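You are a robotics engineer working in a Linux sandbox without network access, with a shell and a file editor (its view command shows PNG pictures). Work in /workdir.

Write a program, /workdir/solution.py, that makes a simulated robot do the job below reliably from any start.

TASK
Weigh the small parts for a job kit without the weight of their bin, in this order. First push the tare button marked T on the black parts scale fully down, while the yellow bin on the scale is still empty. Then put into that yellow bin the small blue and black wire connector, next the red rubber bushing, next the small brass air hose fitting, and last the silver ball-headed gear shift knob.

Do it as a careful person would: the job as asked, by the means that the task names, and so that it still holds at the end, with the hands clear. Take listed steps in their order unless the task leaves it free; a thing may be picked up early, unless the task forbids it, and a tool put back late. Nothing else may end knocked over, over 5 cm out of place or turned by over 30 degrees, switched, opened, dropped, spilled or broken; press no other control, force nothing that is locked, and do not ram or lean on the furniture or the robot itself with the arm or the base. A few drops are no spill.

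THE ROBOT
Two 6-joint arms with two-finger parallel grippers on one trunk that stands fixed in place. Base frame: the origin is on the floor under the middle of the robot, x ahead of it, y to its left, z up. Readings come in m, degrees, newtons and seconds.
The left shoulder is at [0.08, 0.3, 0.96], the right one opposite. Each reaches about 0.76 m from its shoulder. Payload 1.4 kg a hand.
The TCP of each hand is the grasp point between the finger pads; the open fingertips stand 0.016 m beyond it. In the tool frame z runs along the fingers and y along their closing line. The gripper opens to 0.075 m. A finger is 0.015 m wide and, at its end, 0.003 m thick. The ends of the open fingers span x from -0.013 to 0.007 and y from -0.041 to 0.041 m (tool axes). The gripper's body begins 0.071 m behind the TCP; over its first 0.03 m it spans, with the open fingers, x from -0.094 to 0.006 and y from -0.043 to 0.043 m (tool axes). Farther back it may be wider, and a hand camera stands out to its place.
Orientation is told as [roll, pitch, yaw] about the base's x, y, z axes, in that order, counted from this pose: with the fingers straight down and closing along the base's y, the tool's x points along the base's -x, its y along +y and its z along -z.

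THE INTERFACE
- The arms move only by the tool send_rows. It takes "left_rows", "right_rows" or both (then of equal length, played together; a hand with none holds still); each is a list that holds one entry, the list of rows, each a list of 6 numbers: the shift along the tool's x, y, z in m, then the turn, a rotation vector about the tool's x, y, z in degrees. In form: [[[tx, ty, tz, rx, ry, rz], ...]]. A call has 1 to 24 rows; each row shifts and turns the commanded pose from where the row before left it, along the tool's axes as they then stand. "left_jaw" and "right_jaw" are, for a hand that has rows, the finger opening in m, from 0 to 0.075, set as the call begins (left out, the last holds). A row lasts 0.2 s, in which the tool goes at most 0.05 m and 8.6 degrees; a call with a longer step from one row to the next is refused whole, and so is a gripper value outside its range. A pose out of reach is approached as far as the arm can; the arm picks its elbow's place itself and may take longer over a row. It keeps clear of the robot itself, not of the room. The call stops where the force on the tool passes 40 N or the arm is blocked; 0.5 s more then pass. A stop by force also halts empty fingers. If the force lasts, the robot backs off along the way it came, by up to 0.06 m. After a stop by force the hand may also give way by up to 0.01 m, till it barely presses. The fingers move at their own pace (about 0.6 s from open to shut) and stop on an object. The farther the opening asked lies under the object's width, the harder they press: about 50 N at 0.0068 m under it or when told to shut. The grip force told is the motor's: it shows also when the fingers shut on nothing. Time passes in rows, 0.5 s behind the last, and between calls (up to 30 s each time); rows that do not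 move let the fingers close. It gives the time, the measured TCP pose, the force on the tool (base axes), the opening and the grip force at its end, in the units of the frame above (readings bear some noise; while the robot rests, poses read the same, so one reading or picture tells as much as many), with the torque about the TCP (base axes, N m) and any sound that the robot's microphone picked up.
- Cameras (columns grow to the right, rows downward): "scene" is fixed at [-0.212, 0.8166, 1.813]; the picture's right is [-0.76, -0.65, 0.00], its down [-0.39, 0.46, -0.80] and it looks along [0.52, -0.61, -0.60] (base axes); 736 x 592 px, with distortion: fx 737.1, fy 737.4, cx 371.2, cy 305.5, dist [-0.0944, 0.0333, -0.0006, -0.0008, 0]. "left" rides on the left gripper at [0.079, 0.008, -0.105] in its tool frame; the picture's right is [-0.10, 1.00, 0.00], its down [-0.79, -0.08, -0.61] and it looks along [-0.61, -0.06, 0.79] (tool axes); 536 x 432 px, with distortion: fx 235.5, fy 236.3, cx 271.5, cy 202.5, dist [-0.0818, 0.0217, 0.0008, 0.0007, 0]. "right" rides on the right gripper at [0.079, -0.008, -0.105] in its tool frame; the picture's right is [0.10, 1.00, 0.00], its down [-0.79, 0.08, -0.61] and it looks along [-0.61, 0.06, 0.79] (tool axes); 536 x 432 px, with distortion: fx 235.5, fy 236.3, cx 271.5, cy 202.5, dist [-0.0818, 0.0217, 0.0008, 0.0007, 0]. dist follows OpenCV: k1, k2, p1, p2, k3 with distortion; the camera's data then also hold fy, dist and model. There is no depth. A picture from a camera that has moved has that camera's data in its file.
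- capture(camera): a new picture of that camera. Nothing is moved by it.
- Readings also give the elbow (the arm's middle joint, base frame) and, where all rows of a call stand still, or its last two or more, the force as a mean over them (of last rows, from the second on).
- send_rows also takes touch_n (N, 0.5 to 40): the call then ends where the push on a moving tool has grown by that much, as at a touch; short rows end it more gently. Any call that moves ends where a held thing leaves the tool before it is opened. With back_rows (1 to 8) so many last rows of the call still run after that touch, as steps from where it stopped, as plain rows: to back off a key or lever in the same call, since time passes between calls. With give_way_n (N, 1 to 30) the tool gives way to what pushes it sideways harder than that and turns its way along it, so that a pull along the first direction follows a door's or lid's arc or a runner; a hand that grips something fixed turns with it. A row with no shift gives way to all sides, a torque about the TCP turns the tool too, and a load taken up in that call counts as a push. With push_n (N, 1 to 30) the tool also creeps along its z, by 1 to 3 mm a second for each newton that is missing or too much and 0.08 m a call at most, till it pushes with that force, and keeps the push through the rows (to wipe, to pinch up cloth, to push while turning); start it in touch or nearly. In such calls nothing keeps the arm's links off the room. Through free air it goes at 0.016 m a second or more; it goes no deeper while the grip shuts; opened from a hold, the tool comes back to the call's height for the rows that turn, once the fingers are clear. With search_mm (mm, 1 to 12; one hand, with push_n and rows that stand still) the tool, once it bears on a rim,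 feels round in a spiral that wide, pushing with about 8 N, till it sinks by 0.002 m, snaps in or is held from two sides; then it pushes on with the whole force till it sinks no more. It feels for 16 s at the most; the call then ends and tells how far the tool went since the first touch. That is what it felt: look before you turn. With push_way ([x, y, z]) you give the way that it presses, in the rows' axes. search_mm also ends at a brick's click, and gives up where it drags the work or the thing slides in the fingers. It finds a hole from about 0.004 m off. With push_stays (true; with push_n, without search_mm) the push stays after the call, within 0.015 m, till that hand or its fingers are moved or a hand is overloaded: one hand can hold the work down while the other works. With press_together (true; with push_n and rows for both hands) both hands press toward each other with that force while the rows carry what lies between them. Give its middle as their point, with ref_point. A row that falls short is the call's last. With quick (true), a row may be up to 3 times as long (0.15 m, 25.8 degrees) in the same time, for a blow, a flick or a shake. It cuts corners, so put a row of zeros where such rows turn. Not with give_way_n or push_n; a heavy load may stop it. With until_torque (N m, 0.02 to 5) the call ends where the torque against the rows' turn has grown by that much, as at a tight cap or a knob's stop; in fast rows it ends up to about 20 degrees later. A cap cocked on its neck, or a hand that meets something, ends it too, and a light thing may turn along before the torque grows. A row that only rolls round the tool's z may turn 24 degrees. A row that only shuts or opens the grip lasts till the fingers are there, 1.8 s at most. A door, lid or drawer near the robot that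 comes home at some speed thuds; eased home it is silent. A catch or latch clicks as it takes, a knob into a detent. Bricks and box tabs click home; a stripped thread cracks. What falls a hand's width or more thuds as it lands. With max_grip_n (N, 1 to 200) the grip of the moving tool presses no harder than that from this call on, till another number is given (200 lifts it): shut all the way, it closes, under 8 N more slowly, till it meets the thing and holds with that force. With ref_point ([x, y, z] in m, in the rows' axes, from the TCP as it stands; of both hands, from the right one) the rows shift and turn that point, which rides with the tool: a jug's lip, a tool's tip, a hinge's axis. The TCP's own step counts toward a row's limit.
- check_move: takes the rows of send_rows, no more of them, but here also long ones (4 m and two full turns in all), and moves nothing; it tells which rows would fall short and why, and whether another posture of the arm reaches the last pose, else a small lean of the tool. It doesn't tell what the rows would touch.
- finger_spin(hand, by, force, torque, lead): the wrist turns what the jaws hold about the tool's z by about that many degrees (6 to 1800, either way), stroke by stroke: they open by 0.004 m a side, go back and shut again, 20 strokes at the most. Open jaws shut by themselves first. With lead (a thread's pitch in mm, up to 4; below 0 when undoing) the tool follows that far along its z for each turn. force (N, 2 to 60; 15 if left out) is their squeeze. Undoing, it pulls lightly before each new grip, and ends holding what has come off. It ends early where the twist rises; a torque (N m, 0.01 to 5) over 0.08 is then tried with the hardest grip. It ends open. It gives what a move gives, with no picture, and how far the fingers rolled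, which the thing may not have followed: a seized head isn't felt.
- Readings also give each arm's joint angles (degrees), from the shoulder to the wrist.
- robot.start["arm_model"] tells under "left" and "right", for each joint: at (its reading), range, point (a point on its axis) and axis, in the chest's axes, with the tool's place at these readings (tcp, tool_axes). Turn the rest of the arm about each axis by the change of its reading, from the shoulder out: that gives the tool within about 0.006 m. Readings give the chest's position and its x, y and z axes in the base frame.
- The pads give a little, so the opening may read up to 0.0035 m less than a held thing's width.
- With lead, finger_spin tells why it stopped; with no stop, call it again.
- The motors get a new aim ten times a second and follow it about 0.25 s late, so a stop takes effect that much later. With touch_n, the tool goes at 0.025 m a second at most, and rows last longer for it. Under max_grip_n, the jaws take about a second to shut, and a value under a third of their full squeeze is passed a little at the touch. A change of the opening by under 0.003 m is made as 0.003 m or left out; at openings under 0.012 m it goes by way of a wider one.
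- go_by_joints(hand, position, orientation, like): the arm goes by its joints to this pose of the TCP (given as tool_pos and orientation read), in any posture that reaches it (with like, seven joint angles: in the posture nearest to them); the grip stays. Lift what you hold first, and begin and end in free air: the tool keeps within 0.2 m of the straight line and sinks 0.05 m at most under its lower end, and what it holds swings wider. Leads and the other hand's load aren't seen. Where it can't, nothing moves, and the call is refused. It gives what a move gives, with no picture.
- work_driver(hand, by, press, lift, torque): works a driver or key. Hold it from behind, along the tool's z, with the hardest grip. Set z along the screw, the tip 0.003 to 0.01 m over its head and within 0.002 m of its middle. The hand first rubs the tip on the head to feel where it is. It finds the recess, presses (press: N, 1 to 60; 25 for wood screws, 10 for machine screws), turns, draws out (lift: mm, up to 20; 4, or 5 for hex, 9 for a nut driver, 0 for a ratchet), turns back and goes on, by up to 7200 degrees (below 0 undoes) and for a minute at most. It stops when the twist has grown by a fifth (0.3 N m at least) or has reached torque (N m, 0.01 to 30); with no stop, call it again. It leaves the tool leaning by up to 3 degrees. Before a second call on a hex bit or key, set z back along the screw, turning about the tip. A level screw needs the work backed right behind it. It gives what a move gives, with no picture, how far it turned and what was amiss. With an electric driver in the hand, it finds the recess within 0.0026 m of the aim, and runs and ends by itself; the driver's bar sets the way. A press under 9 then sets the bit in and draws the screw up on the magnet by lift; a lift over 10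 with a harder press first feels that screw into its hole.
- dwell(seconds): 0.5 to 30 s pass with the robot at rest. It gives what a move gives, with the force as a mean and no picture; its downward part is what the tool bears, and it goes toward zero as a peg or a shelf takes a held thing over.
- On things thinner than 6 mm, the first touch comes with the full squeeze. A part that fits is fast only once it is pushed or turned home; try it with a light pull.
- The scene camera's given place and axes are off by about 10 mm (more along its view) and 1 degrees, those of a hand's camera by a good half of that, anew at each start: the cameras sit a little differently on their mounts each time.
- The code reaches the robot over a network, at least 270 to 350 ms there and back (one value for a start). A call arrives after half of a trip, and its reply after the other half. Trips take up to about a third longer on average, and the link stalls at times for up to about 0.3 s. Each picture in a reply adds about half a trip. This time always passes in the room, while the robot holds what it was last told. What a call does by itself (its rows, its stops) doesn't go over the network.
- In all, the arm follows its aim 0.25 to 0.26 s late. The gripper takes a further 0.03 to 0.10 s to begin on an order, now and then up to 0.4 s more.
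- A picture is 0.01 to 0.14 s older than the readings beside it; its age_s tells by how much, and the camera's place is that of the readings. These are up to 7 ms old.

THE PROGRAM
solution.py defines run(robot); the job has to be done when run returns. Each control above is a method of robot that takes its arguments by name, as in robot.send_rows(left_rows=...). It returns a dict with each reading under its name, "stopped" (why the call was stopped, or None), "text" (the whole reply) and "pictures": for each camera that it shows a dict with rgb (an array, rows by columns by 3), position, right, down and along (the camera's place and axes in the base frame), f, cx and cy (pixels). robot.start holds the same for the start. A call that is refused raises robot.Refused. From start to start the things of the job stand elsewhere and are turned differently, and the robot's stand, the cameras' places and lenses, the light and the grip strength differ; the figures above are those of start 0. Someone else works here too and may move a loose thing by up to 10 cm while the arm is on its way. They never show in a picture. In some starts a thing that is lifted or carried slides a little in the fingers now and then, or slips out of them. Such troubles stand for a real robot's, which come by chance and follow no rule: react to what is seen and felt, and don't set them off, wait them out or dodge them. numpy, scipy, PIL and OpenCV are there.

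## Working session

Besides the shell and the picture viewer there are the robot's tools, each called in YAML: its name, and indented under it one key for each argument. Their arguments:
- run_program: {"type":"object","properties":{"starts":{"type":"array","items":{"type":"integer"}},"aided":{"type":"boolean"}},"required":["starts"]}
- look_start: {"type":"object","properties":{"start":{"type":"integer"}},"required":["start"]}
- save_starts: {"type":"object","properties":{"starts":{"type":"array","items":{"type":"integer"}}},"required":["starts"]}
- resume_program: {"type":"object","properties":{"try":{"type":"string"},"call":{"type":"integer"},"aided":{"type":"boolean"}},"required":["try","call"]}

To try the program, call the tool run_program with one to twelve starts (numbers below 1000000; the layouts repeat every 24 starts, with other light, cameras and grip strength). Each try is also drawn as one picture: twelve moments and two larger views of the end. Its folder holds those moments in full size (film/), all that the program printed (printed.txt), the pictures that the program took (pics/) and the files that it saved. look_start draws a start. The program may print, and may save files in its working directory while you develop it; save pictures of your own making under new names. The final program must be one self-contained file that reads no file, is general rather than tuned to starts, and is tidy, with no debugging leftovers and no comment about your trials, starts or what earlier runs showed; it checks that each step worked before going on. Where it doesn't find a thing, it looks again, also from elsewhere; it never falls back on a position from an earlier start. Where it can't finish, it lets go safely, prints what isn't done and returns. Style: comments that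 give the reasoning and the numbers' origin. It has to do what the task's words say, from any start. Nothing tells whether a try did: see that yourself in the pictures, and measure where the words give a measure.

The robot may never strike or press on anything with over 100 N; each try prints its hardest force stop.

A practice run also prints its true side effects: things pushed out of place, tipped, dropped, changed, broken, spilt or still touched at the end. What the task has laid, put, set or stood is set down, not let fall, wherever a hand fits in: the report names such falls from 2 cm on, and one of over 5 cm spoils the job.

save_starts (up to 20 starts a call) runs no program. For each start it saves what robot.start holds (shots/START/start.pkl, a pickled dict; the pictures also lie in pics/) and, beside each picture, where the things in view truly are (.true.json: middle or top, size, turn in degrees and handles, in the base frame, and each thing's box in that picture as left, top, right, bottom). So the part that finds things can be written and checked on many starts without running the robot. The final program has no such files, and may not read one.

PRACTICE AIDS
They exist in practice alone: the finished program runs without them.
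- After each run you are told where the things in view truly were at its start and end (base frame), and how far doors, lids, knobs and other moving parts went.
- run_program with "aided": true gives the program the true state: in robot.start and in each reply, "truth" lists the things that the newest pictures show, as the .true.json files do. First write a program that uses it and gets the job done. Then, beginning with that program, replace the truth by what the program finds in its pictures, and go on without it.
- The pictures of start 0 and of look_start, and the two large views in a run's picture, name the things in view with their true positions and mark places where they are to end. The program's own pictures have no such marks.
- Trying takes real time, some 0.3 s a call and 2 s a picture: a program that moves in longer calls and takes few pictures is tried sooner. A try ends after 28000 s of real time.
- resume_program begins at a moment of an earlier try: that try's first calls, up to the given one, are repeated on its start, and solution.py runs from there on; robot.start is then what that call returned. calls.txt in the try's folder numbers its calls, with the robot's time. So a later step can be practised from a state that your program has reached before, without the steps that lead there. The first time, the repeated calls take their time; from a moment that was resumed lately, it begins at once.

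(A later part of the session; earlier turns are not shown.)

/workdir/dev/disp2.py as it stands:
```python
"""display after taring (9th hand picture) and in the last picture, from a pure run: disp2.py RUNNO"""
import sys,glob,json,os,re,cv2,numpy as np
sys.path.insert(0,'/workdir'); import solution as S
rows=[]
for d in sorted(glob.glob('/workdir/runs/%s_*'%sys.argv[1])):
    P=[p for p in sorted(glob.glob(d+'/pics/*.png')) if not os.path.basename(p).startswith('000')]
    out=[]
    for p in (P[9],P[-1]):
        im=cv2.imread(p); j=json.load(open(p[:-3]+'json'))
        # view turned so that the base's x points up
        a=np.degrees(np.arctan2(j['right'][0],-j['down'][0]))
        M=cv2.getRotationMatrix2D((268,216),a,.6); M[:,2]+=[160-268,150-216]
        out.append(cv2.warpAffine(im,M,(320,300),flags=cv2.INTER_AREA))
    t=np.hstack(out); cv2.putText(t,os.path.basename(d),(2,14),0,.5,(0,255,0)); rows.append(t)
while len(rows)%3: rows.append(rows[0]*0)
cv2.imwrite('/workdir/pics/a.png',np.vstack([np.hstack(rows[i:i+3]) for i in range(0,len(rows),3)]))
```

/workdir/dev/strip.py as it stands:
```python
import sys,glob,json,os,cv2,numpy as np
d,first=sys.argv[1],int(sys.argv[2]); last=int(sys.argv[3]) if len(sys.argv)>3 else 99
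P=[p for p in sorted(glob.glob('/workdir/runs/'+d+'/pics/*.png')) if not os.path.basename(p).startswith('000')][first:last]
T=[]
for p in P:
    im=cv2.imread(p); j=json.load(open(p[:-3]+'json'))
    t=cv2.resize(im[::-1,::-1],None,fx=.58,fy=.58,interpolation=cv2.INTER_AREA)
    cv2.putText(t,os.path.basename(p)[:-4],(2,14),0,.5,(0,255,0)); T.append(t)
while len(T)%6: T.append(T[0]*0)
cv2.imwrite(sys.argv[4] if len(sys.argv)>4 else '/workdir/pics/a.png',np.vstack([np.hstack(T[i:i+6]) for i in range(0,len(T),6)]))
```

run_program:
  starts: [409089,35185,871422,120924,40508,124490,614197,586424,760699,71272,200890,915741]

```text
start 409089: the program ran to its end; ended at 330 s after 124 calls; force stops 0; side effects: none; picture: runs/049_start409089/film.png
truly, at the start (base frame, m): parts scale tare button middle [0.544, -0.065, 0.949], slid to -0.0 (shut 0.0, open 0.002); wire connector middle [0.569, -0.198, 0.947], turned -167.0 degrees; parts bin middle [0.648, -0.01, 0.986], turned 180.0 degrees; sway bar bushing middle [0.651, -0.169, 0.943], turned 167.0 degrees; air fitting middle [0.616, 0.297, 0.949], turned -88.0 degrees; shift knob middle [0.618, 0.15, 0.947], turned 71.0 degrees; wheel cleaner bottle middle [0.627, 0.463, 1.042], turned -120.0 degrees; onboard air compressor middle [0.72, -0.362, 0.984], turned -170.0 degrees; parts scale middle [0.63, -0.01, 0.939], turned -90.0 degrees; race number card middle [0.703, -0.042, 0.93], its own corners [[0.589, -0.094, 0.931], [0.785, -0.136, 0.93], [0.816, 0.01, 0.93], [0.621, 0.053, 0.93]], 100% lying open; sunglasses middle [0.795, -0.21, 0.95], turned -180.0 degrees; shop vacuum switch middle [0.632, -0.025, 0.677], turned to -0.0 degrees (shut 0.0, open 50.0); vacuum floor nozzle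 middle [0.744, 0.168, 0.673], turned -90.0 degrees; bench vise screw handle middle [0.461, 0.72, 0.94], turned to -0.0 degrees (shut -1800.0, open 3600.0)
truly, at the end (base frame, m): parts scale tare button middle [0.544, -0.065, 0.949], slid to -0.0 (shut 0.0, open 0.002); wire connector middle [0.664, -0.023, 0.968], turned -13.0 degrees; parts bin middle [0.647, -0.01, 0.985], turned -180.0 degrees; sway bar bushing middle [0.664, 0.013, 0.964], turned -177.0 degrees; air fitting middle [0.674, 0.053, 0.97], turned -166.0 degrees; shift knob middle [0.62, 0.034, 0.965], turned 111.0 degrees; wheel cleaner bottle middle [0.627, 0.463, 1.042], turned -120.0 degrees; onboard air compressor middle [0.72, -0.362, 0.984], turned -170.0 degrees; parts scale middle [0.63, -0.01, 0.939], turned -90.0 degrees; bench grinder switch middle [0.809, 0.265, 0.961], turned to -0.0 degrees (shut 0.0, open 50.0); sunglasses middle [0.795, -0.21, 0.95], turned -180.0 degrees; race number card middle [0.703, -0.042, 0.93], its own corners [[0.589, -0.094, 0.931], [0.785, -0.136, 0.93], [0.816, 0.01, 0.93], [0.621, 0.053, 0.93]], 100% lying open
truly, parts that move: parts scale tare button slides from 0 (shut) to 2 (open) mm: -0 at the start, -0 to 2 on the way, -0 at the end; shop vacuum switch turns from 0 (shut) to 50 (open) degrees: -0 at the start, -0 to -0 on the way, -0 at the end; bench vise screw handle turns from -1800 (shut) to 3600 (open) degrees: -0 at the start, -0 to -0 on the way, -0 at the end; bench grinder switch turns from 0 (shut) to 50 (open) degrees: -0 at the start, -0 to -0 on the way, -0 at the end; bench grinder stone turns from 0 (shut) to 360 (open) degrees: 0 at the start, 0 to 0 on the way, 0 at the end; bench grinder wire wheel turns from 0 (shut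) to 360 (open) degrees: 0 at the start, 0 to 0 on the way, 0 at the end; bench vise jaw slides from 0 (shut) to 90 (open) mm: 30 at the start, 30 to 30 on the way, 30 at the end

start 35185: the program ran to its end; ended at 314 s after 125 calls; force stops 0; side effects: none; picture: runs/049_start35185/film.png
truly, at the start (base frame, m): parts scale tare button middle [0.544, -0.065, 0.949], slid to -0.0 (shut 0.0, open 0.002); wire connector middle [0.561, -0.149, 0.947], turned -93.0 degrees; parts bin middle [0.648, -0.01, 0.986], turned 180.0 degrees; sway bar bushing middle [0.598, -0.217, 0.943], turned 153.0 degrees; air fitting middle [0.68, 0.138, 0.949], turned -171.0 degrees; shift knob middle [0.545, 0.164, 0.947], turned 78.0 degrees; wheel cleaner bottle middle [0.627, 0.463, 1.042], turned -120.0 degrees; onboard air compressor middle [0.72, -0.362, 0.984], turned -170.0 degrees; parts scale middle [0.63, -0.01, 0.939], turned -90.0 degrees; race number card middle [0.703, -0.042, 0.93], its own corners [[0.589, -0.094, 0.931], [0.785, -0.136, 0.93], [0.816, 0.01, 0.93], [0.621, 0.053, 0.93]], 100% lying open; sunglasses middle [0.795, -0.21, 0.95], turned -180.0 degrees; shop vacuum switch middle [0.632, -0.025, 0.677], turned to -0.0 degrees (shut 0.0, open 50.0); bench grinder switch middle [0.809, 0.265, 0.961], turned to -0.0 degrees (shut 0.0, open 50.0); vacuum floor nozzle middle [0.744, 0.168, 0.673], turned -90.0 degrees
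truly, at the end (base frame, m): parts scale tare button middle [0.544, -0.065, 0.949], slid to -0.0 (shut 0.0, open 0.002); wire connector middle [0.67, -0.049, 0.968], turned -92.0 degrees; parts bin middle [0.648, -0.01, 0.985], turned 180.0 degrees; sway bar bushing middle [0.666, -0.011, 0.972], turned 167.0 degrees; air fitting middle [0.678, 0.032, 0.97], turned 149.0 degrees; shift knob middle [0.638, 0.035, 0.968], turned 124.0 degrees; onboard air compressor middle [0.72, -0.362, 0.984], turned -170.0 degrees; parts scale middle [0.63, -0.01, 0.939], turned -90.0 degrees; bench grinder switch middle [0.809, 0.265, 0.961], turned to -0.0 degrees (shut 0.0, open 50.0); sunglasses middle [0.795, -0.21, 0.95], turned -180.0 degrees; race number card middle [0.703, -0.042, 0.93], its own corners [[0.589, -0.094, 0.931], [0.785, -0.136, 0.93], [0.816, 0.01, 0.93], [0.621, 0.053, 0.93]], 100% lying open
truly, parts that move: parts scale tare button slides from 0 (shut) to 2 (open) mm: -0 at the start, -0 to 2 on the way, -0 at the end; shop vacuum switch turns from 0 (shut) to 50 (open) degrees: -0 at the start, -0 to -0 on the way, -0 at the end; bench grinder switch turns from 0 (shut) to 50 (open) degrees: -0 at the start, -0 to -0 on the way, -0 at the end; bench grinder stone turns from 0 (shut) to 360 (open) degrees: 0 at the start, 0 to 0 on the way, 0 at the end; bench grinder wire wheel turns from 0 (shut) to 360 (open) degrees: 0 at the start, 0 to 0 on the way, 0 at the end

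start 871422: the program ran to its end; ended at 302 s after 126 calls; force stops 0; side effects: none; picture: runs/049_start871422/film.png
truly, at the start (base frame, m): parts scale tare button middle [0.494, -0.015, 0.949], slid to -0.0 (shut 0.0, open 0.002); wire connector middle [0.511, -0.141, 0.947], turned -57.0 degrees; parts bin middle [0.598, 0.04, 0.986], turned 180.0 degrees; sway bar bushing middle [0.58, -0.168, 0.943], turned 127.0 degrees; air fitting middle [0.6, 0.196, 0.949], turned -31.0 degrees; shift knob middle [0.519, 0.195, 0.947], turned 100.0 degrees; onboard air compressor middle [0.67, -0.312, 0.984], turned -170.0 degrees; wheel cleaner bottle middle [0.577, 0.513, 1.042], turned -120.0 degrees; parts scale middle [0.58, 0.04, 0.939], turned -90.0 degrees; shop vacuum switch middle [0.582, 0.025, 0.677], turned to -0.0 degrees (shut 0.0, open 50.0); vacuum floor nozzle middle [0.694, 0.218, 0.673], turned -90.0 degrees
truly, at the end (base frame, m): parts scale tare button middle [0.494, -0.015, 0.949], slid to -0.0 (shut 0.0, open 0.002); wire connector middle [0.616, -0.009, 0.968], turned -5.0 degrees; parts bin middle [0.598, 0.04, 0.985], turned 180.0 degrees; sway bar bushing middle [0.614, 0.052, 0.964], turned 151.0 degrees; air fitting middle [0.598, 0.09, 0.97], turned -39.0 degrees; shift knob middle [0.59, 0.015, 0.976], turned 129.0 degrees; onboard air compressor middle [0.67, -0.312, 0.984], turned -170.0 degrees; wheel cleaner bottle middle [0.577, 0.513, 1.042], turned -120.0 degrees; parts scale middle [0.58, 0.04, 0.939], turned -90.0 degrees; bench grinder switch middle [0.759, 0.315, 0.961], turned to -0.0 degrees (shut 0.0, open 50.0); sunglasses middle [0.745, -0.16, 0.95], turned -180.0 degrees; race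 number card middle [0.653, 0.008, 0.93], its own corners [[0.539, -0.044, 0.931], [0.735, -0.086, 0.93], [0.766, 0.06, 0.93], [0.571, 0.103, 0.93]], 100% lying open; compressor bracket middle [0.689, -0.594, 0.974], turned -165.0 degrees
truly, parts that move: parts scale tare button slides from 0 (shut) to 2 (open) mm: -0 at the start, -0 to 2 on the way, -0 at the end; shop vacuum switch turns from 0 (shut) to 50 (open) degrees: -0 at the start, -0 to -0 on the way, -0 at the end; bench grinder switch turns from 0 (shut) to 50 (open) degrees: -0 at the start, -0 to -0 on the way, -0 at the end; bench grinder stone turns from 0 (shut) to 360 (open) degrees: 0 at the start, 0 to 0 on the way, 0 at the end; bench grinder wire wheel turns from 0 (shut) to 360 (open) degrees: 0 at the start, 0 to 0 on the way, 0 at the end

start 120924: the program ran to its end; ended at 366 s after 141 calls; force stops 0; side effects: none; picture: runs/049_start120924/film.png
truly, at the start (base frame, m): parts scale tare button middle [0.494, -0.115, 0.949], slid to -0.0 (shut 0.0, open 0.002); wire connector middle [0.497, -0.275, 0.947], turned -147.0 degrees; parts bin middle [0.598, -0.06, 0.986], turned 180.0 degrees; sway bar bushing middle [0.615, -0.271, 0.943], turned 118.0 degrees; air fitting middle [0.616, 0.131, 0.949], turned 89.0 degrees; shift knob middle [0.632, 0.069, 0.947], turned -166.0 degrees; wheel cleaner bottle middle [0.577, 0.413, 1.042], turned -120.0 degrees; parts scale middle [0.58, -0.06, 0.939], turned -90.0 degrees; onboard air compressor middle [0.67, -0.412, 0.984], turned -170.0 degrees; bench vise screw handle middle [0.411, 0.67, 0.94], turned to -0.0 degrees (shut -1800.0, open 3600.0); race number card middle [0.653, -0.092, 0.93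], its own corners [[0.539, -0.144, 0.931], [0.735, -0.186, 0.93], [0.766, -0.04, 0.93], [0.571, 0.003, 0.93]], 100% lying open; shop vacuum switch middle [0.582, -0.075, 0.677], turned to -0.0 degrees (shut 0.0, open 50.0); bench vise jaw middle [0.5, 0.67, 1.014], slid to 0.03 (shut 0.0, open 0.09); sunglasses middle [0.745, -0.26, 0.95], turned -180.0 degrees
truly, at the end (base frame, m): parts scale tare button middle [0.494, -0.115, 0.949], slid to -0.0 (shut 0.0, open 0.002); wire connector middle [0.612, -0.102, 0.968], turned -112.0 degrees; parts bin middle [0.598, -0.06, 0.985], turned 180.0 degrees; sway bar bushing middle [0.621, -0.067, 0.973], turned 145.0 degrees; air fitting middle [0.627, -0.021, 0.97], turned -3.0 degrees; shift knob middle [0.585, -0.029, 0.968], turned 121.0 degrees; wheel cleaner bottle middle [0.577, 0.413, 1.042], turned -120.0 degrees; onboard air compressor middle [0.67, -0.412, 0.984], turned -170.0 degrees; parts scale middle [0.58, -0.06, 0.939], turned -90.0 degrees; race number card middle [0.653, -0.092, 0.93], its own corners [[0.539, -0.144, 0.931], [0.735, -0.186, 0.93], [0.766, -0.04, 0.93], [0.571, 0.003, 0.93]], 100% lying open; sunglasses middle [0.745, -0.26, 0.95], turned -180.0 degrees; bench grinder switch middle [0.759, 0.215, 0.961], turned to -0.0 degrees (shut 0.0, open 50.0); bench vise jaw middle [0.5, 0.67, 1.014], slid to 0.03 (shut 0.0, open 0.09); bench vise screw handle middle [0.411, 0.67, 0.94], turned to -0.0 degrees (shut -1800.0, open 3600.0); bench grinder wire wheel middle [0.845, 0.35, 1.045], turned to 0.0 degrees (shut 0.0, open 360.0)
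truly, parts that move: parts scale tare button slides from 0 (shut) to 2 (open) mm: -0 at the start, -0 to 2 on the way, -0 at the end; bench vise screw handle turns from -1800 (shut) to 3600 (open) degrees: -0 at the start, -0 to -0 on the way, -0 at the end; shop vacuum switch turns from 0 (shut) to 50 (open) degrees: -0 at the start, -0 to -0 on the way, -0 at the end; bench vise jaw slides from 0 (shut) to 90 (open) mm: 30 at the start, 30 to 30 on the way, 30 at the end; bench grinder switch turns from 0 (shut) to 50 (open) degrees: -0 at the start, -0 to -0 on the way, -0 at the end; bench grinder wire wheel turns from 0 (shut) to 360 (open) degrees: 0 at the start, 0 to 0 on the way, 0 at the end; bench grinder stone turns from 0 (shut) to 360 (open) degrees: 0 at the start, 0 to 0 on the way, 0 at the end

start 40508: the program ran to its end; ended at 301 s after 118 calls; force stops 0; side effects: none; picture: runs/049_start40508/film.png
truly, at the start (base frame, m): parts scale tare button middle [0.494, -0.115, 0.949], slid to -0.0 (shut 0.0, open 0.002); wire connector middle [0.532, -0.288, 0.947], turned 103.0 degrees; parts bin middle [0.598, -0.06, 0.986], turned 180.0 degrees; sway bar bushing middle [0.615, -0.269, 0.943], turned 109.0 degrees; air fitting middle [0.608, 0.216, 0.949], turned -146.0 degrees; shift knob middle [0.518, 0.107, 0.947], turned 104.0 degrees; wheel cleaner bottle middle [0.577, 0.413, 1.042], turned -120.0 degrees; parts scale middle [0.58, -0.06, 0.939], turned -90.0 degrees; onboard air compressor middle [0.67, -0.412, 0.984], turned -170.0 degrees; bench vise screw handle middle [0.411, 0.67, 0.94], turned to -0.0 degrees (shut -1800.0, open 3600.0); race number card middle [0.653, -0.092, 0.93], its own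 corners [[0.539, -0.144, 0.931], [0.735, -0.186, 0.93], [0.766, -0.04, 0.93], [0.571, 0.003, 0.93]], 100% lying open; shop vacuum switch middle [0.582, -0.075, 0.677], turned to -0.0 degrees (shut 0.0, open 50.0); bench vise jaw middle [0.5, 0.67, 1.014], slid to 0.03 (shut 0.0, open 0.09); sunglasses middle [0.745, -0.26, 0.95], turned -180.0 degrees
truly, at the end (base frame, m): parts scale tare button middle [0.494, -0.115, 0.949], slid to -0.0 (shut 0.0, open 0.002); wire connector middle [0.614, -0.106, 0.968], turned 94.0 degrees; parts bin middle [0.598, -0.06, 0.985], turned 180.0 degrees; sway bar bushing middle [0.61, -0.028, 0.964], turned 133.0 degrees; air fitting middle [0.629, -0.066, 0.97], turned -167.0 degrees; shift knob middle [0.585, -0.007, 0.985], turned 151.0 degrees; wheel cleaner bottle middle [0.577, 0.413, 1.042], turned -120.0 degrees; onboard air compressor middle [0.67, -0.412, 0.984], turned -170.0 degrees; parts scale middle [0.58, -0.06, 0.939], turned -90.0 degrees; race number card middle [0.653, -0.092, 0.93], its own corners [[0.539, -0.144, 0.931], [0.735, -0.186, 0.93], [0.766, -0.04, 0.93], [0.571, 0.003, 0.93]], 100% lying open; sunglasses middle [0.745, -0.26, 0.95], turned -180.0 degrees; bench grinder switch middle [0.759, 0.215, 0.961], turned to -0.0 degrees (shut 0.0, open 50.0); bench vise jaw middle [0.5, 0.67, 1.014], slid to 0.03 (shut 0.0, open 0.09); bench vise screw handle middle [0.411, 0.67, 0.94], turned to -0.0 degrees (shut -1800.0, open 3600.0); bench grinder wire wheel middle [0.845, 0.35, 1.045], turned to 0.0 degrees (shut 0.0, open 360.0)
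truly, parts that move: parts scale tare button slides from 0 (shut) to 2 (open) mm: -0 at the start, -0 to 2 on the way, -0 at the end; bench vise screw handle turns from -1800 (shut) to 3600 (open) degrees: -0 at the start, -0 to -0 on the way, -0 at the end; shop vacuum switch turns from 0 (shut) to 50 (open) degrees: -0 at the start, -0 to -0 on the way, -0 at the end; bench vise jaw slides from 0 (shut) to 90 (open) mm: 30 at the start, 30 to 30 on the way, 30 at the end; bench grinder switch turns from 0 (shut) to 50 (open) degrees: -0 at the start, -0 to -0 on the way, -0 at the end; bench grinder wire wheel turns from 0 (shut) to 360 (open) degrees: 0 at the start, 0 to 0 on the way, 0 at the end; bench grinder stone turns from 0 (shut) to 360 (open) degrees: 0 at the start, 0 to 0 on the way, 0 at the end

start 124490: the program ran to its end; ended at 376 s after 142 calls; force stops 0; side effects: none; picture: runs/049_start124490/film.png
truly, at the start (base frame, m): parts scale tare button middle [0.544, -0.015, 0.949], slid to -0.0 (shut 0.0, open 0.002); wire connector middle [0.599, -0.203, 0.947], turned 169.0 degrees; parts bin middle [0.648, 0.04, 0.986], turned 180.0 degrees; sway bar bushing middle [0.562, -0.117, 0.943], turned -106.0 degrees; air fitting middle [0.63, 0.209, 0.949], turned 134.0 degrees; shift knob middle [0.558, 0.198, 0.947], turned 69.0 degrees; onboard air compressor middle [0.72, -0.312, 0.984], turned -170.0 degrees; wheel cleaner bottle middle [0.627, 0.513, 1.042], turned -120.0 degrees; parts scale middle [0.63, 0.04, 0.939], turned -90.0 degrees; vacuum floor nozzle middle [0.744, 0.218, 0.673], turned -90.0 degrees; shop vacuum switch middle [0.632, 0.025, 0.677], turned to -0.0 degrees (shut 0.0, open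 50.0); race number card middle [0.703, 0.008, 0.93], its own corners [[0.589, -0.044, 0.931], [0.785, -0.086, 0.93], [0.816, 0.06, 0.93], [0.621, 0.103, 0.93]], 100% lying open; sunglasses middle [0.795, -0.16, 0.95], turned -180.0 degrees
truly, at the end (base frame, m): parts scale tare button middle [0.544, -0.015, 0.949], slid to -0.0 (shut 0.0, open 0.002); wire connector middle [0.659, 0.006, 0.968], turned 126.0 degrees; parts bin middle [0.648, 0.04, 0.985], turned 180.0 degrees; sway bar bushing middle [0.67, 0.039, 0.964], turned -79.0 degrees; air fitting middle [0.669, 0.075, 0.97], turned 119.0 degrees; shift knob middle [0.634, 0.073, 0.968], turned 112.0 degrees; onboard air compressor middle [0.72, -0.312, 0.984], turned -170.0 degrees; wheel cleaner bottle middle [0.627, 0.513, 1.042], turned -120.0 degrees; parts scale middle [0.63, 0.04, 0.939], turned -90.0 degrees; bench grinder switch middle [0.809, 0.315, 0.961], turned to -0.0 degrees (shut 0.0, open 50.0); sunglasses middle [0.795, -0.16, 0.95], turned -180.0 degrees; race number card middle [0.703, 0.008, 0.93], its own corners [[0.589, -0.044, 0.931], [0.785, -0.086, 0.93], [0.816, 0.06, 0.93], [0.621, 0.103, 0.93]], 100% lying open
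truly, parts that move: parts scale tare button slides from 0 (shut) to 2 (open) mm: -0 at the start, -0 to 2 on the way, -0 at the end; shop vacuum switch turns from 0 (shut) to 50 (open) degrees: -0 at the start, -0 to -0 on the way, -0 at the end; bench grinder switch turns from 0 (shut) to 50 (open) degrees: -0 at the start, -0 to -0 on the way, -0 at the end; bench grinder stone turns from 0 (shut) to 360 (open) degrees: 0 at the start, 0 to 0 on the way, 0 at the end; bench grinder wire wheel turns from 0 (shut) to 360 (open) degrees: 0 at the start, 0 to 0 on the way, 0 at the end

start 614197: the program ran to its end; ended at 445 s after 166 calls; force stops 0; side effects: none; picture: runs/049_start614197/film.png
truly, at the start (base frame, m): parts scale tare button middle [0.494, -0.015, 0.949], slid to -0.0 (shut 0.0, open 0.002); wire connector middle [0.586, -0.102, 0.947], turned 12.0 degrees; parts bin middle [0.598, 0.04, 0.986], turned 180.0 degrees; sway bar bushing middle [0.562, -0.175, 0.943], turned -119.0 degrees; air fitting middle [0.479, 0.372, 0.949], turned -74.0 degrees; shift knob middle [0.6, 0.218, 0.947], turned 64.0 degrees; onboard air compressor middle [0.67, -0.312, 0.984], turned -170.0 degrees; wheel cleaner bottle middle [0.577, 0.513, 1.042], turned -120.0 degrees; parts scale middle [0.58, 0.04, 0.939], turned -90.0 degrees; shop vacuum switch middle [0.582, 0.025, 0.677], turned to -0.0 degrees (shut 0.0, open 50.0); vacuum floor nozzle middle [0.694, 0.218, 0.673], turned -90.0 degrees
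truly, at the end (base frame, m): parts scale tare button middle [0.494, -0.015, 0.949], slid to -0.0 (shut 0.0, open 0.002); wire connector middle [0.61, 0.005, 0.968], turned -2.0 degrees; parts bin middle [0.598, 0.04, 0.985], turned 180.0 degrees; sway bar bushing middle [0.615, 0.058, 0.964], turned -96.0 degrees; air fitting middle [0.571, 0.052, 0.97], turned -89.0 degrees; shift knob middle [0.599, 0.088, 0.97], turned 48.0 degrees; onboard air compressor middle [0.67, -0.312, 0.984], turned -170.0 degrees; wheel cleaner bottle middle [0.577, 0.513, 1.042], turned -120.0 degrees; parts scale middle [0.58, 0.04, 0.939], turned -90.0 degrees; bench grinder switch middle [0.759, 0.315, 0.961], turned to -0.0 degrees (shut 0.0, open 50.0); sunglasses middle [0.745, -0.16, 0.95], turned -180.0 degrees; race number card middle [0.653, 0.008, 0.93], its own corners [[0.539, -0.044, 0.931], [0.735, -0.086, 0.93], [0.766, 0.06, 0.93], [0.571, 0.103, 0.93]], 100% lying open; compressor bracket middle [0.689, -0.594, 0.974], turned -165.0 degrees; bench grinder stone middle [0.845, 0.18, 1.045], turned to 0.0 degrees (shut 0.0, open 360.0)
truly, parts that move: parts scale tare button slides from 0 (shut) to 2 (open) mm: -0 at the start, -0 to 2 on the way, -0 at the end; shop vacuum switch turns from 0 (shut) to 50 (open) degrees: -0 at the start, -0 to -0 on the way, -0 at the end; bench grinder switch turns from 0 (shut) to 50 (open) degrees: -0 at the start, -0 to -0 on the way, -0 at the end; bench grinder stone turns from 0 (shut) to 360 (open) degrees: 0 at the start, 0 to 0 on the way, 0 at the end; bench grinder wire wheel turns from 0 (shut) to 360 (open) degrees: 0 at the start, 0 to 0 on the way, 0 at the end; bench vise jaw slides from 0 (shut) to 90 (open)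 mm: 30 at the start, 30 to 30 on the way, 30 at the end; bench vise screw handle turns from -1800 (shut) to 3600 (open) degrees: -0 at the start, -0 to -0 on the way, -0 at the end

start 586424: the program ran to its end; ended at 332 s after 125 calls; force stops 0; side effects: none; picture: runs/049_start586424/film.png
truly, at the start (base frame, m): parts scale tare button middle [0.544, -0.015, 0.949], slid to -0.0 (shut 0.0, open 0.002); wire connector middle [0.555, -0.191, 0.947], turned 172.0 degrees; parts bin middle [0.648, 0.04, 0.986], turned 180.0 degrees; sway bar bushing middle [0.657, -0.19, 0.943], turned -54.0 degrees; air fitting middle [0.652, 0.342, 0.949], turned 43.0 degrees; shift knob middle [0.638, 0.183, 0.947], turned 46.0 degrees; onboard air compressor middle [0.72, -0.312, 0.984], turned -170.0 degrees; wheel cleaner bottle middle [0.627, 0.513, 1.042], turned -120.0 degrees; parts scale middle [0.63, 0.04, 0.939], turned -90.0 degrees; vacuum floor nozzle middle [0.744, 0.218, 0.673], turned -90.0 degrees; shop vacuum switch middle [0.632, 0.025, 0.677], turned to -0.0 degrees (shut 0.0, open 50.0); race number card middle [0.703, 0.008, 0.93], its own corners [[0.589, -0.044, 0.931], [0.785, -0.086, 0.93], [0.816, 0.06, 0.93], [0.621, 0.103, 0.93]], 100% lying open; sunglasses middle [0.795, -0.16, 0.95], turned -180.0 degrees
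truly, at the end (base frame, m): parts scale tare button middle [0.544, -0.015, 0.949], slid to -0.0 (shut 0.0, open 0.002); wire connector middle [0.653, -0.024, 0.968], turned -150.0 degrees; parts bin middle [0.647, 0.04, 0.985], turned 180.0 degrees; sway bar bushing middle [0.662, 0.037, 0.964], turned -31.0 degrees; air fitting middle [0.676, 0.073, 0.97], turned 34.0 degrees; shift knob middle [0.626, 0.076, 0.966], turned 101.0 degrees; onboard air compressor middle [0.72, -0.312, 0.984], turned -170.0 degrees; wheel cleaner bottle middle [0.627, 0.513, 1.042], turned -120.0 degrees; parts scale middle [0.63, 0.04, 0.939], turned -90.0 degrees; bench grinder switch middle [0.809, 0.315, 0.961], turned to -0.0 degrees (shut 0.0, open 50.0); sunglasses middle [0.795, -0.16, 0.95], turned -180.0 degrees
truly, parts that move: parts scale tare button slides from 0 (shut) to 2 (open) mm: -0 at the start, -0 to 2 on the way, -0 at the end; shop vacuum switch turns from 0 (shut) to 50 (open) degrees: -0 at the start, -0 to -0 on the way, -0 at the end; bench grinder switch turns from 0 (shut) to 50 (open) degrees: -0 at the start, -0 to -0 on the way, -0 at the end; bench grinder stone turns from 0 (shut) to 360 (open) degrees: 0 at the start, 0 to 0 on the way, 0 at the end; bench grinder wire wheel turns from 0 (shut) to 360 (open) degrees: 0 at the start, 0 to 0 on the way, 0 at the end; bench vise jaw slides from 0 (shut) to 90 (open) mm: 30 at the start, 30 to 30 on the way, 30 at the end

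start 760699: the program ran to its end; ended at 318 s after 122 calls; force stops 0; side effects: none; picture: runs/049_start760699/film.png
truly, at the start (base frame, m): parts scale tare button middle [0.494, -0.015, 0.949], slid to -0.0 (shut 0.0, open 0.002); wire connector middle [0.491, -0.131, 0.947], turned 84.0 degrees; parts bin middle [0.598, 0.04, 0.986], turned 180.0 degrees; sway bar bushing middle [0.632, -0.194, 0.943], turned 164.0 degrees; air fitting middle [0.578, 0.257, 0.949], turned -33.0 degrees; shift knob middle [0.528, 0.19, 0.947], turned 36.0 degrees; onboard air compressor middle [0.67, -0.312, 0.984], turned -170.0 degrees; wheel cleaner bottle middle [0.577, 0.513, 1.042], turned -120.0 degrees; parts scale middle [0.58, 0.04, 0.939], turned -90.0 degrees; shop vacuum switch middle [0.582, 0.025, 0.677], turned to -0.0 degrees (shut 0.0, open 50.0); vacuum floor nozzle middle [0.694, 0.218, 0.673], turned -90.0 degrees
truly, at the end (base frame, m): parts scale tare button middle [0.494, -0.015, 0.949], slid to -0.0 (shut 0.0, open 0.002); wire connector middle [0.607, -0.007, 0.968], turned 72.0 degrees; parts bin middle [0.598, 0.04, 0.985], turned -180.0 degrees; sway bar bushing middle [0.611, 0.075, 0.964], turned -169.0 degrees; air fitting middle [0.609, 0.038, 0.959], turned -58.0 degrees; shift knob middle [0.581, 0.099, 0.983], turned 147.0 degrees; onboard air compressor middle [0.67, -0.312, 0.984], turned -170.0 degrees; parts scale middle [0.58, 0.04, 0.939], turned -90.0 degrees; bench grinder switch middle [0.759, 0.315, 0.961], turned to -0.0 degrees (shut 0.0, open 50.0); sunglasses middle [0.745, -0.16, 0.95], turned 180.0 degrees; race number card middle [0.653, 0.008, 0.93], its own corners [[0.539, -0.044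, 0.931], [0.735, -0.086, 0.93], [0.766, 0.06, 0.93], [0.571, 0.103, 0.93]], 100% lying open; compressor bracket middle [0.689, -0.594, 0.974], turned -165.0 degrees; bench grinder stone middle [0.845, 0.18, 1.045], turned to 0.0 degrees (shut 0.0, open 360.0)
truly, parts that move: parts scale tare button slides from 0 (shut) to 2 (open) mm: -0 at the start, -0 to 2 on the way, -0 at the end; shop vacuum switch turns from 0 (shut) to 50 (open) degrees: -0 at the start, -0 to -0 on the way, -0 at the end; bench grinder switch turns from 0 (shut) to 50 (open) degrees: -0 at the start, -0 to -0 on the way, -0 at the end; bench grinder stone turns from 0 (shut) to 360 (open) degrees: 0 at the start, 0 to 0 on the way, 0 at the end; bench grinder wire wheel turns from 0 (shut) to 360 (open) degrees: 0 at the start, 0 to 0 on the way, 0 at the end

start 71272: the program ran to its end; ended at 362 s after 139 calls; force stops 0; side effects: none; picture: runs/049_start71272/film.png
truly, at the start (base frame, m): parts scale tare button middle [0.544, -0.115, 0.949], slid to -0.0 (shut 0.0, open 0.002); wire connector middle [0.548, -0.188, 0.947], turned 79.0 degrees; parts bin middle [0.648, -0.06, 0.986], turned 180.0 degrees; sway bar bushing middle [0.581, -0.26, 0.943], turned -4.0 degrees; air fitting middle [0.621, 0.214, 0.949], turned -32.0 degrees; shift knob middle [0.697, 0.096, 0.947], turned -79.0 degrees; wheel cleaner bottle middle [0.627, 0.413, 1.042], turned -120.0 degrees; onboard air compressor middle [0.72, -0.412, 0.984], turned -170.0 degrees; parts scale middle [0.63, -0.06, 0.939], turned -90.0 degrees; race number card middle [0.703, -0.092, 0.93], its own corners [[0.589, -0.144, 0.931], [0.785, -0.186, 0.93], [0.816, -0.04, 0.93],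 [0.621, 0.003, 0.93]], 100% lying open; shop vacuum switch middle [0.632, -0.075, 0.677], turned to -0.0 degrees (shut 0.0, open 50.0); sunglasses middle [0.795, -0.26, 0.95], turned -180.0 degrees; bench vise jaw middle [0.55, 0.67, 1.014], slid to 0.03 (shut 0.0, open 0.09); bench grinder switch middle [0.809, 0.215, 0.961], turned to -0.0 degrees (shut 0.0, open 50.0); vacuum floor nozzle middle [0.744, 0.118, 0.673], turned -90.0 degrees
truly, at the end (base frame, m): parts scale tare button middle [0.544, -0.115, 0.949], slid to -0.0 (shut 0.0, open 0.002); wire connector middle [0.666, -0.107, 0.968], turned 71.0 degrees; parts bin middle [0.648, -0.06, 0.985], turned -180.0 degrees; sway bar bushing middle [0.664, -0.032, 0.964], turned 17.0 degrees; air fitting middle [0.689, 0.004, 0.97], turned -87.0 degrees; shift knob middle [0.643, 0.007, 0.968], turned 174.0 degrees; wheel cleaner bottle middle [0.627, 0.413, 1.042], turned -120.0 degrees; onboard air compressor middle [0.72, -0.412, 0.984], turned -170.0 degrees; parts scale middle [0.63, -0.06, 0.939], turned -90.0 degrees; race number card middle [0.703, -0.092, 0.93], its own corners [[0.589, -0.144, 0.931], [0.785, -0.186, 0.93], [0.816, -0.04, 0.93], [0.621, 0.003, 0.93]], 100% lying open; bench vise jaw middle [0.55, 0.67, 1.014], slid to 0.03 (shut 0.0, open 0.09); sunglasses middle [0.795, -0.26, 0.95], turned -180.0 degrees; bench grinder switch middle [0.809, 0.215, 0.961], turned to -0.0 degrees (shut 0.0, open 50.0)
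truly, parts that move: parts scale tare button slides from 0 (shut) to 2 (open) mm: -0 at the start, -0 to 2 on the way, -0 at the end; shop vacuum switch turns from 0 (shut) to 50 (open) degrees: -0 at the start, -0 to -0 on the way, -0 at the end; bench vise jaw slides from 0 (shut) to 90 (open) mm: 30 at the start, 30 to 30 on the way, 30 at the end; bench grinder switch turns from 0 (shut) to 50 (open) degrees: -0 at the start, -0 to -0 on the way, -0 at the end; bench vise screw handle turns from -1800 (shut) to 3600 (open) degrees: -0 at the start, -0 to -0 on the way, -0 at the end; bench grinder stone turns from 0 (shut) to 360 (open) degrees: 0 at the start, 0 to 0 on the way, 0 at the end; bench grinder wire wheel turns from 0 (shut) to 360 (open) degrees: 0 at the start, 0 to 0 on the way, 0 at the end

start 200890: the program ran to its end; ended at 279 s after 121 calls; force stops 0; side effects: none; picture: runs/049_start200890/film.png
truly, at the start (base frame, m): parts scale tare button middle [0.544, -0.115, 0.949], slid to -0.0 (shut 0.0, open 0.002); wire connector middle [0.657, -0.291, 0.947], turned 126.0 degrees; parts bin middle [0.648, -0.06, 0.986], turned 180.0 degrees; sway bar bushing middle [0.56, -0.222, 0.943], turned 43.0 degrees; air fitting middle [0.519, 0.211, 0.949], turned 146.0 degrees; shift knob middle [0.54, 0.081, 0.947], turned 152.0 degrees; wheel cleaner bottle middle [0.627, 0.413, 1.042], turned -120.0 degrees; parts scale middle [0.63, -0.06, 0.939], turned -90.0 degrees; onboard air compressor middle [0.72, -0.412, 0.984], turned -170.0 degrees; race number card middle [0.703, -0.092, 0.93], its own corners [[0.589, -0.144, 0.931], [0.785, -0.186, 0.93], [0.816, -0.04, 0.93], [0.621, 0.003, 0.93]], 100%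 lying open; bench vise screw handle middle [0.461, 0.67, 0.94], turned to -0.0 degrees (shut -1800.0, open 3600.0); shop vacuum switch middle [0.632, -0.075, 0.677], turned to -0.0 degrees (shut 0.0, open 50.0); sunglasses middle [0.795, -0.26, 0.95], turned -180.0 degrees; bench vise jaw middle [0.55, 0.67, 1.014], slid to 0.03 (shut 0.0, open 0.09); bench grinder switch middle [0.809, 0.215, 0.961], turned to -0.0 degrees (shut 0.0, open 50.0); vacuum floor nozzle middle [0.744, 0.118, 0.673], turned -90.0 degrees
truly, at the end (base frame, m): parts scale tare button middle [0.544, -0.115, 0.949], slid to -0.0 (shut 0.0, open 0.002); wire connector middle [0.663, -0.105, 0.968], turned 112.0 degrees; parts bin middle [0.648, -0.06, 0.985], turned 180.0 degrees; sway bar bushing middle [0.667, -0.043, 0.964], turned 65.0 degrees; air fitting middle [0.683, 0.01, 0.97], turned 74.0 degrees; shift knob middle [0.637, 0.007, 0.965], turned 150.0 degrees; wheel cleaner bottle middle [0.627, 0.413, 1.042], turned -120.0 degrees; onboard air compressor middle [0.72, -0.412, 0.984], turned -170.0 degrees; parts scale middle [0.63, -0.06, 0.939], turned -90.0 degrees; race number card middle [0.703, -0.092, 0.93], its own corners [[0.589, -0.144, 0.931], [0.785, -0.186, 0.93], [0.816, -0.04, 0.93], [0.621, 0.003, 0.93]], 100% lying open; bench vise jaw middle [0.55, 0.67, 1.014], slid to 0.03 (shut 0.0, open 0.09); bench vise screw handle middle [0.461, 0.67, 0.94], turned to -0.0 degrees (shut -1800.0, open 3600.0); sunglasses middle [0.795, -0.26, 0.95], turned -180.0 degrees; bench grinder switch middle [0.809, 0.215, 0.961], turned to -0.0 degrees (shut 0.0, open 50.0)
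truly, parts that move: parts scale tare button slides from 0 (shut) to 2 (open) mm: -0 at the start, -0 to 2 on the way, -0 at the end; bench vise screw handle turns from -1800 (shut) to 3600 (open) degrees: -0 at the start, -0 to -0 on the way, -0 at the end; shop vacuum switch turns from 0 (shut) to 50 (open) degrees: -0 at the start, -0 to -0 on the way, -0 at the end; bench vise jaw slides from 0 (shut) to 90 (open) mm: 30 at the start, 30 to 30 on the way, 30 at the end; bench grinder switch turns from 0 (shut) to 50 (open) degrees: -0 at the start, -0 to -0 on the way, -0 at the end; bench grinder stone turns from 0 (shut) to 360 (open) degrees: 0 at the start, 0 to 0 on the way, 0 at the end; bench grinder wire wheel turns from 0 (shut) to 360 (open) degrees: 0 at the start, 0 to 0 on the way, 0 at the end

start 915741: the program ran to its end; ended at 302 s after 122 calls; force stops 0; side effects: none; picture: runs/049_start915741/film.png
truly, at the start (base frame, m): parts scale tare button middle [0.494, -0.065, 0.949], slid to -0.0 (shut 0.0, open 0.002); wire connector middle [0.531, -0.229, 0.947], turned 77.0 degrees; parts bin middle [0.598, -0.01, 0.986], turned 180.0 degrees; sway bar bushing middle [0.63, -0.169, 0.943], turned -152.0 degrees; air fitting middle [0.598, 0.22, 0.949], turned -24.0 degrees; shift knob middle [0.613, 0.15, 0.947], turned 98.0 degrees; wheel cleaner bottle middle [0.577, 0.463, 1.042], turned -120.0 degrees; onboard air compressor middle [0.67, -0.362, 0.984], turned -170.0 degrees; parts scale middle [0.58, -0.01, 0.939], turned -90.0 degrees; race number card middle [0.653, -0.042, 0.93], its own corners [[0.539, -0.094, 0.931], [0.735, -0.136, 0.93], [0.766, 0.01, 0.93], [0.571, 0.053, 0.93]], 100% lying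 open; bench vise screw handle middle [0.411, 0.72, 0.94], turned to -0.0 degrees (shut -1800.0, open 3600.0); shop vacuum switch middle [0.582, -0.025, 0.677], turned to -0.0 degrees (shut 0.0, open 50.0)
truly, at the end (base frame, m): parts scale tare button middle [0.494, -0.065, 0.949], slid to -0.0 (shut 0.0, open 0.002); wire connector middle [0.61, -0.055, 0.968], turned 58.0 degrees; parts bin middle [0.598, -0.01, 0.985], turned -180.0 degrees; sway bar bushing middle [0.614, 0.019, 0.964], turned -138.0 degrees; air fitting middle [0.615, -0.016, 0.958], turned -81.0 degrees; shift knob middle [0.572, -0.006, 0.968], turned 98.0 degrees; wheel cleaner bottle middle [0.577, 0.463, 1.042], turned -120.0 degrees; onboard air compressor middle [0.67, -0.362, 0.984], turned -170.0 degrees; bench grinder switch middle [0.759, 0.265, 0.961], turned to -0.0 degrees (shut 0.0, open 50.0); parts scale middle [0.58, -0.01, 0.939], turned -90.0 degrees; sunglasses middle [0.745, -0.21, 0.95], turned -180.0 degrees; race number card middle [0.653, -0.042, 0.93], its own corners [[0.539, -0.094, 0.931], [0.735, -0.136, 0.93], [0.766, 0.01, 0.93], [0.571, 0.053, 0.93]], 100% lying open; bench vise jaw middle [0.5, 0.72, 1.014], slid to 0.03 (shut 0.0, open 0.09); bench grinder wire wheel middle [0.845, 0.4, 1.045], turned to 0.0 degrees (shut 0.0, open 360.0)
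truly, parts that move: parts scale tare button slides from 0 (shut) to 2 (open) mm: -0 at the start, -0 to 2 on the way, -0 at the end; bench vise screw handle turns from -1800 (shut) to 3600 (open) degrees: -0 at the start, -0 to -0 on the way, -0 at the end; shop vacuum switch turns from 0 (shut) to 50 (open) degrees: -0 at the start, -0 to -0 on the way, -0 at the end; bench grinder switch turns from 0 (shut) to 50 (open) degrees: -0 at the start, -0 to -0 on the way, -0 at the end; bench vise jaw slides from 0 (shut) to 90 (open) mm: 30 at the start, 30 to 30 on the way, 30 at the end; bench grinder wire wheel turns from 0 (shut) to 360 (open) degrees: 0 at the start, 0 to 0 on the way, 0 at the end; bench grinder stone turns from 0 (shut) to 360 (open) degrees: 0 at the start, 0 to 0 on the way, 0 at the end
```

```bash
cd /workdir && for d in runs/049_*; do echo "$d: printed=[$(cat $d/printed.txt 2>/dev/null)] pics=$(ls $d/pics/*.png | wc -l)"; done; python3 dev/disp2.py 049
```

```text
runs/049_start120924: printed=[] pics=37
runs/049_start124490: printed=[] pics=37
runs/049_start200890: printed=[] pics=33
runs/049_start35185: printed=[] pics=33
runs/049_start40508: printed=[] pics=33
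runs/049_start409089: printed=[] pics=33
runs/049_start586424: printed=[] pics=33
runs/049_start614197: printed=[] pics=41
runs/049_start71272: printed=[] pics=37
runs/049_start760699: printed=[] pics=33
runs/049_start871422: printed=[] pics=33
runs/049_start915741: printed=[] pics=33
```

View /workdir/pics/a.png

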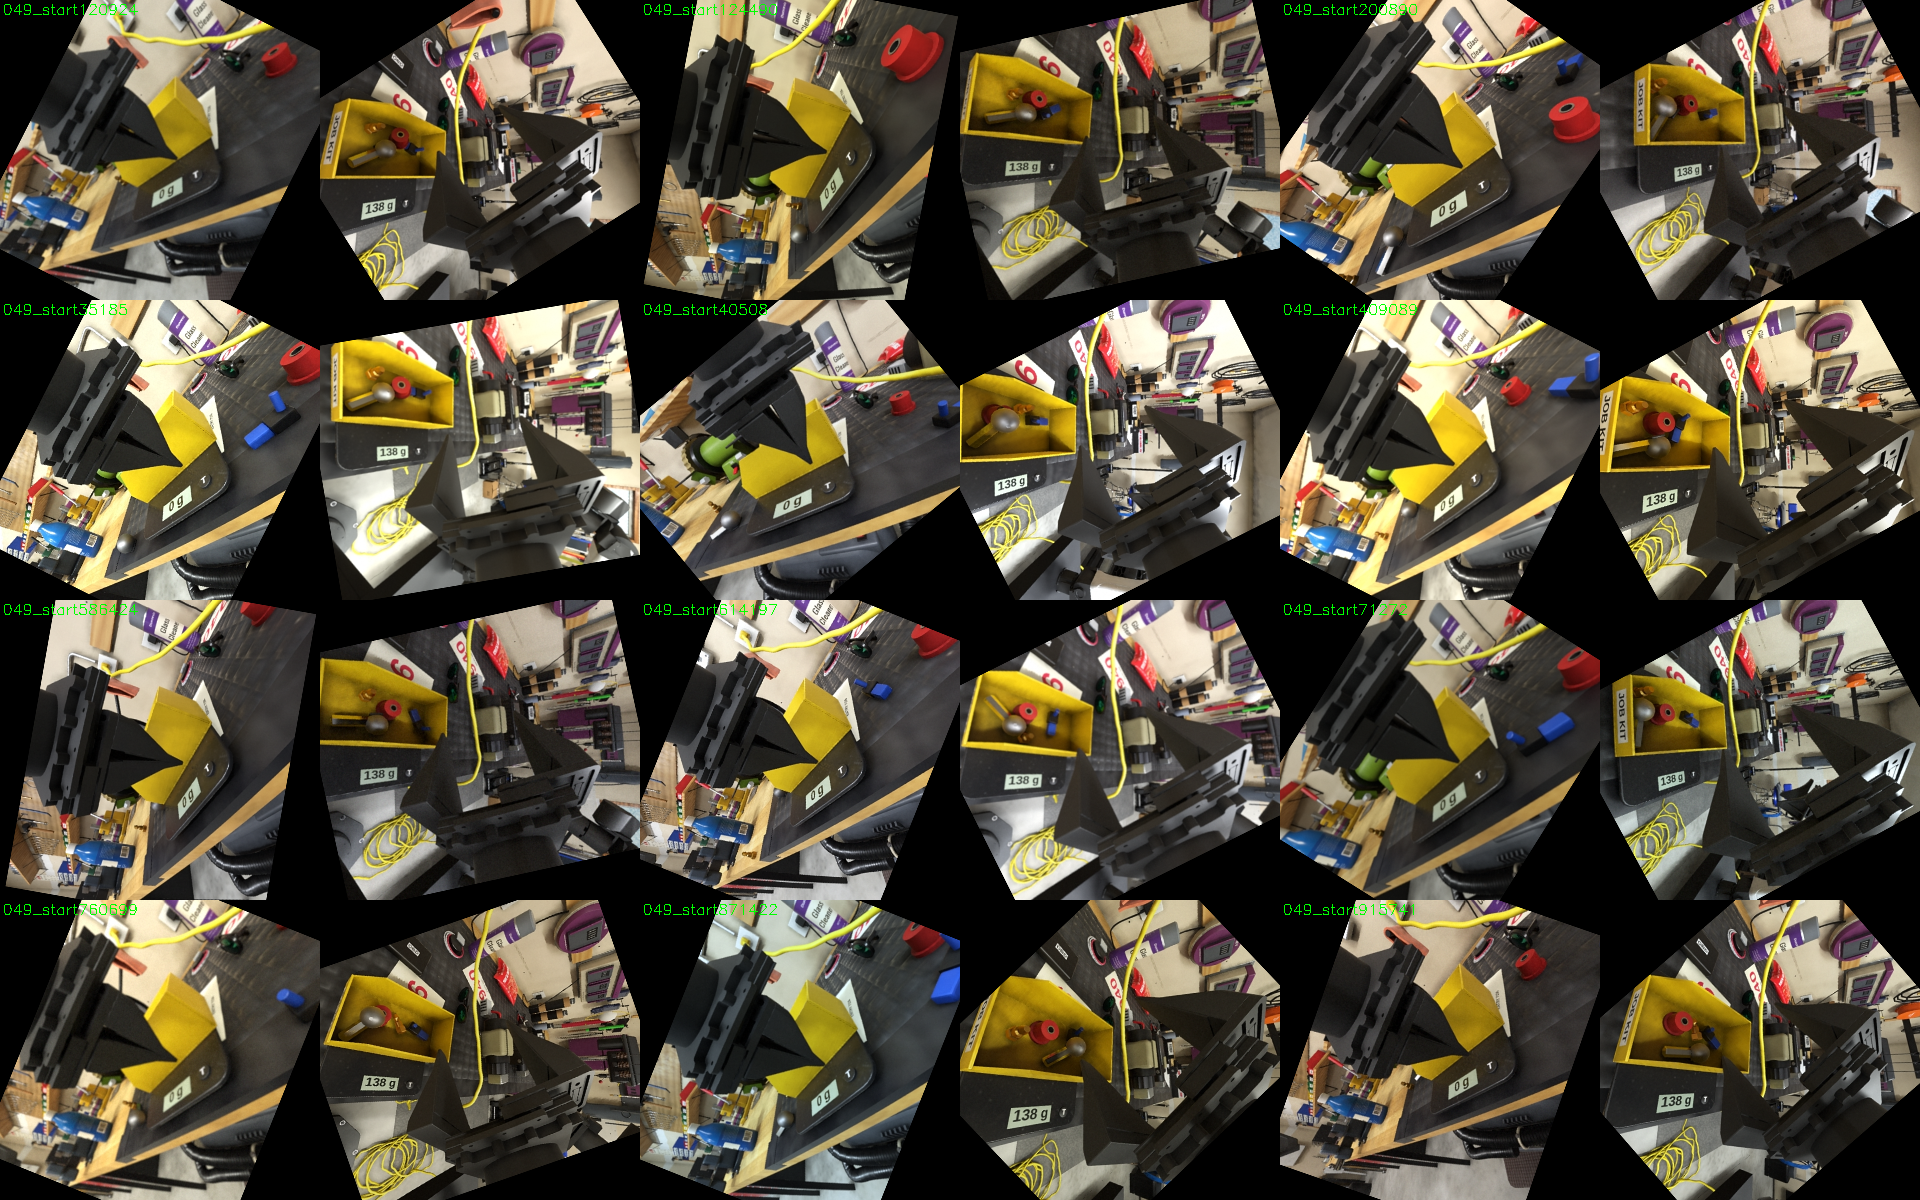

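```bash
cd /workdir && python3 dev/strip.py 049_start120924 10 99 pics/x1.png; python3 dev/strip.py 049_start124490 10 99 pics/x2.png; python3 dev/strip.py 049_start614197 10 99 pics/x3.png; python3 dev/strip.py 049_start71272 10 99 pics/x4.png; head -c 1500 runs/049_start614197/calls.txt
```

```text
1 1.4 s send_rows
2 4.0 s send_rows
3 4.3 s capture
4 6.0 s send_rows
5 8.6 s send_rows
6 8.9 s capture
7 11.3 s send_rows
8 11.6 s capture
9 13.8 s send_rows
10 14.1 s capture
11 16.3 s send_rows
12 16.6 s capture
13 18.6 s send_rows
14 18.9 s capture
15 40.6 s send_rows
16 42.5 s send_rows
17 42.8 s capture
18 48.9 s send_rows
19 50.8 s send_rows
20 55.0 s send_rows
21 55.3 s capture
22 57.2 s send_rows
23 57.5 s capture
24 59.1 s send_rows
25 60.4 s send_rows
26 62.6 s send_rows
27 64.4 s send_rows
28 64.7 s capture
29 68.0 s send_rows
30 71.7 s send_rows
31 72.0 s capture
32 83.3 s send_rows
33 87.2 s send_rows
34 88.8 s send_rows
35 89.1 s capture
36 91.1 s send_rows
37 91.4 s capture
38 92.9 s send_rows
39 93.9 s send_rows
40 96.0 s send_rows
41 101.8 s send_rows
42 104.0 s send_rows
43 106.8 s send_rows
44 107.2 s capture
45 108.7 s send_rows
46 110.4 s send_rows
47 111.8 s send_rows
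48 113.0 s send_rows
49 114.2 s send_rows
50 115.8 s send_rows
51 118.5 s send_rows
52 124.2 s send_rows
53 125.2 s send_rows
54 125.5 s capture
55 129.8 s send_rows
56 130.2 s capture
57 142.4 s send_rows
58 143.4 s send_rows
59 143.7 s capture
60 145.6 s send_rows
61 145.9 s capture
62 147.6 s send_rows
63 148.6 s send_rows
64 151.0 s send_rows
65 156.5 s send_rows
66 161.6 s send_rows
67 161.9 s capture
68 163.5 s send_rows
69 164.9 s send_rows
70 166.4 s send_rows
71 167.6 s send_rows
72 168.8 s send_rows
73 170.5 s send_rows
74 173.6 s send_rows
75 179.2 s send_rows
76 180.4 s send_ro
```

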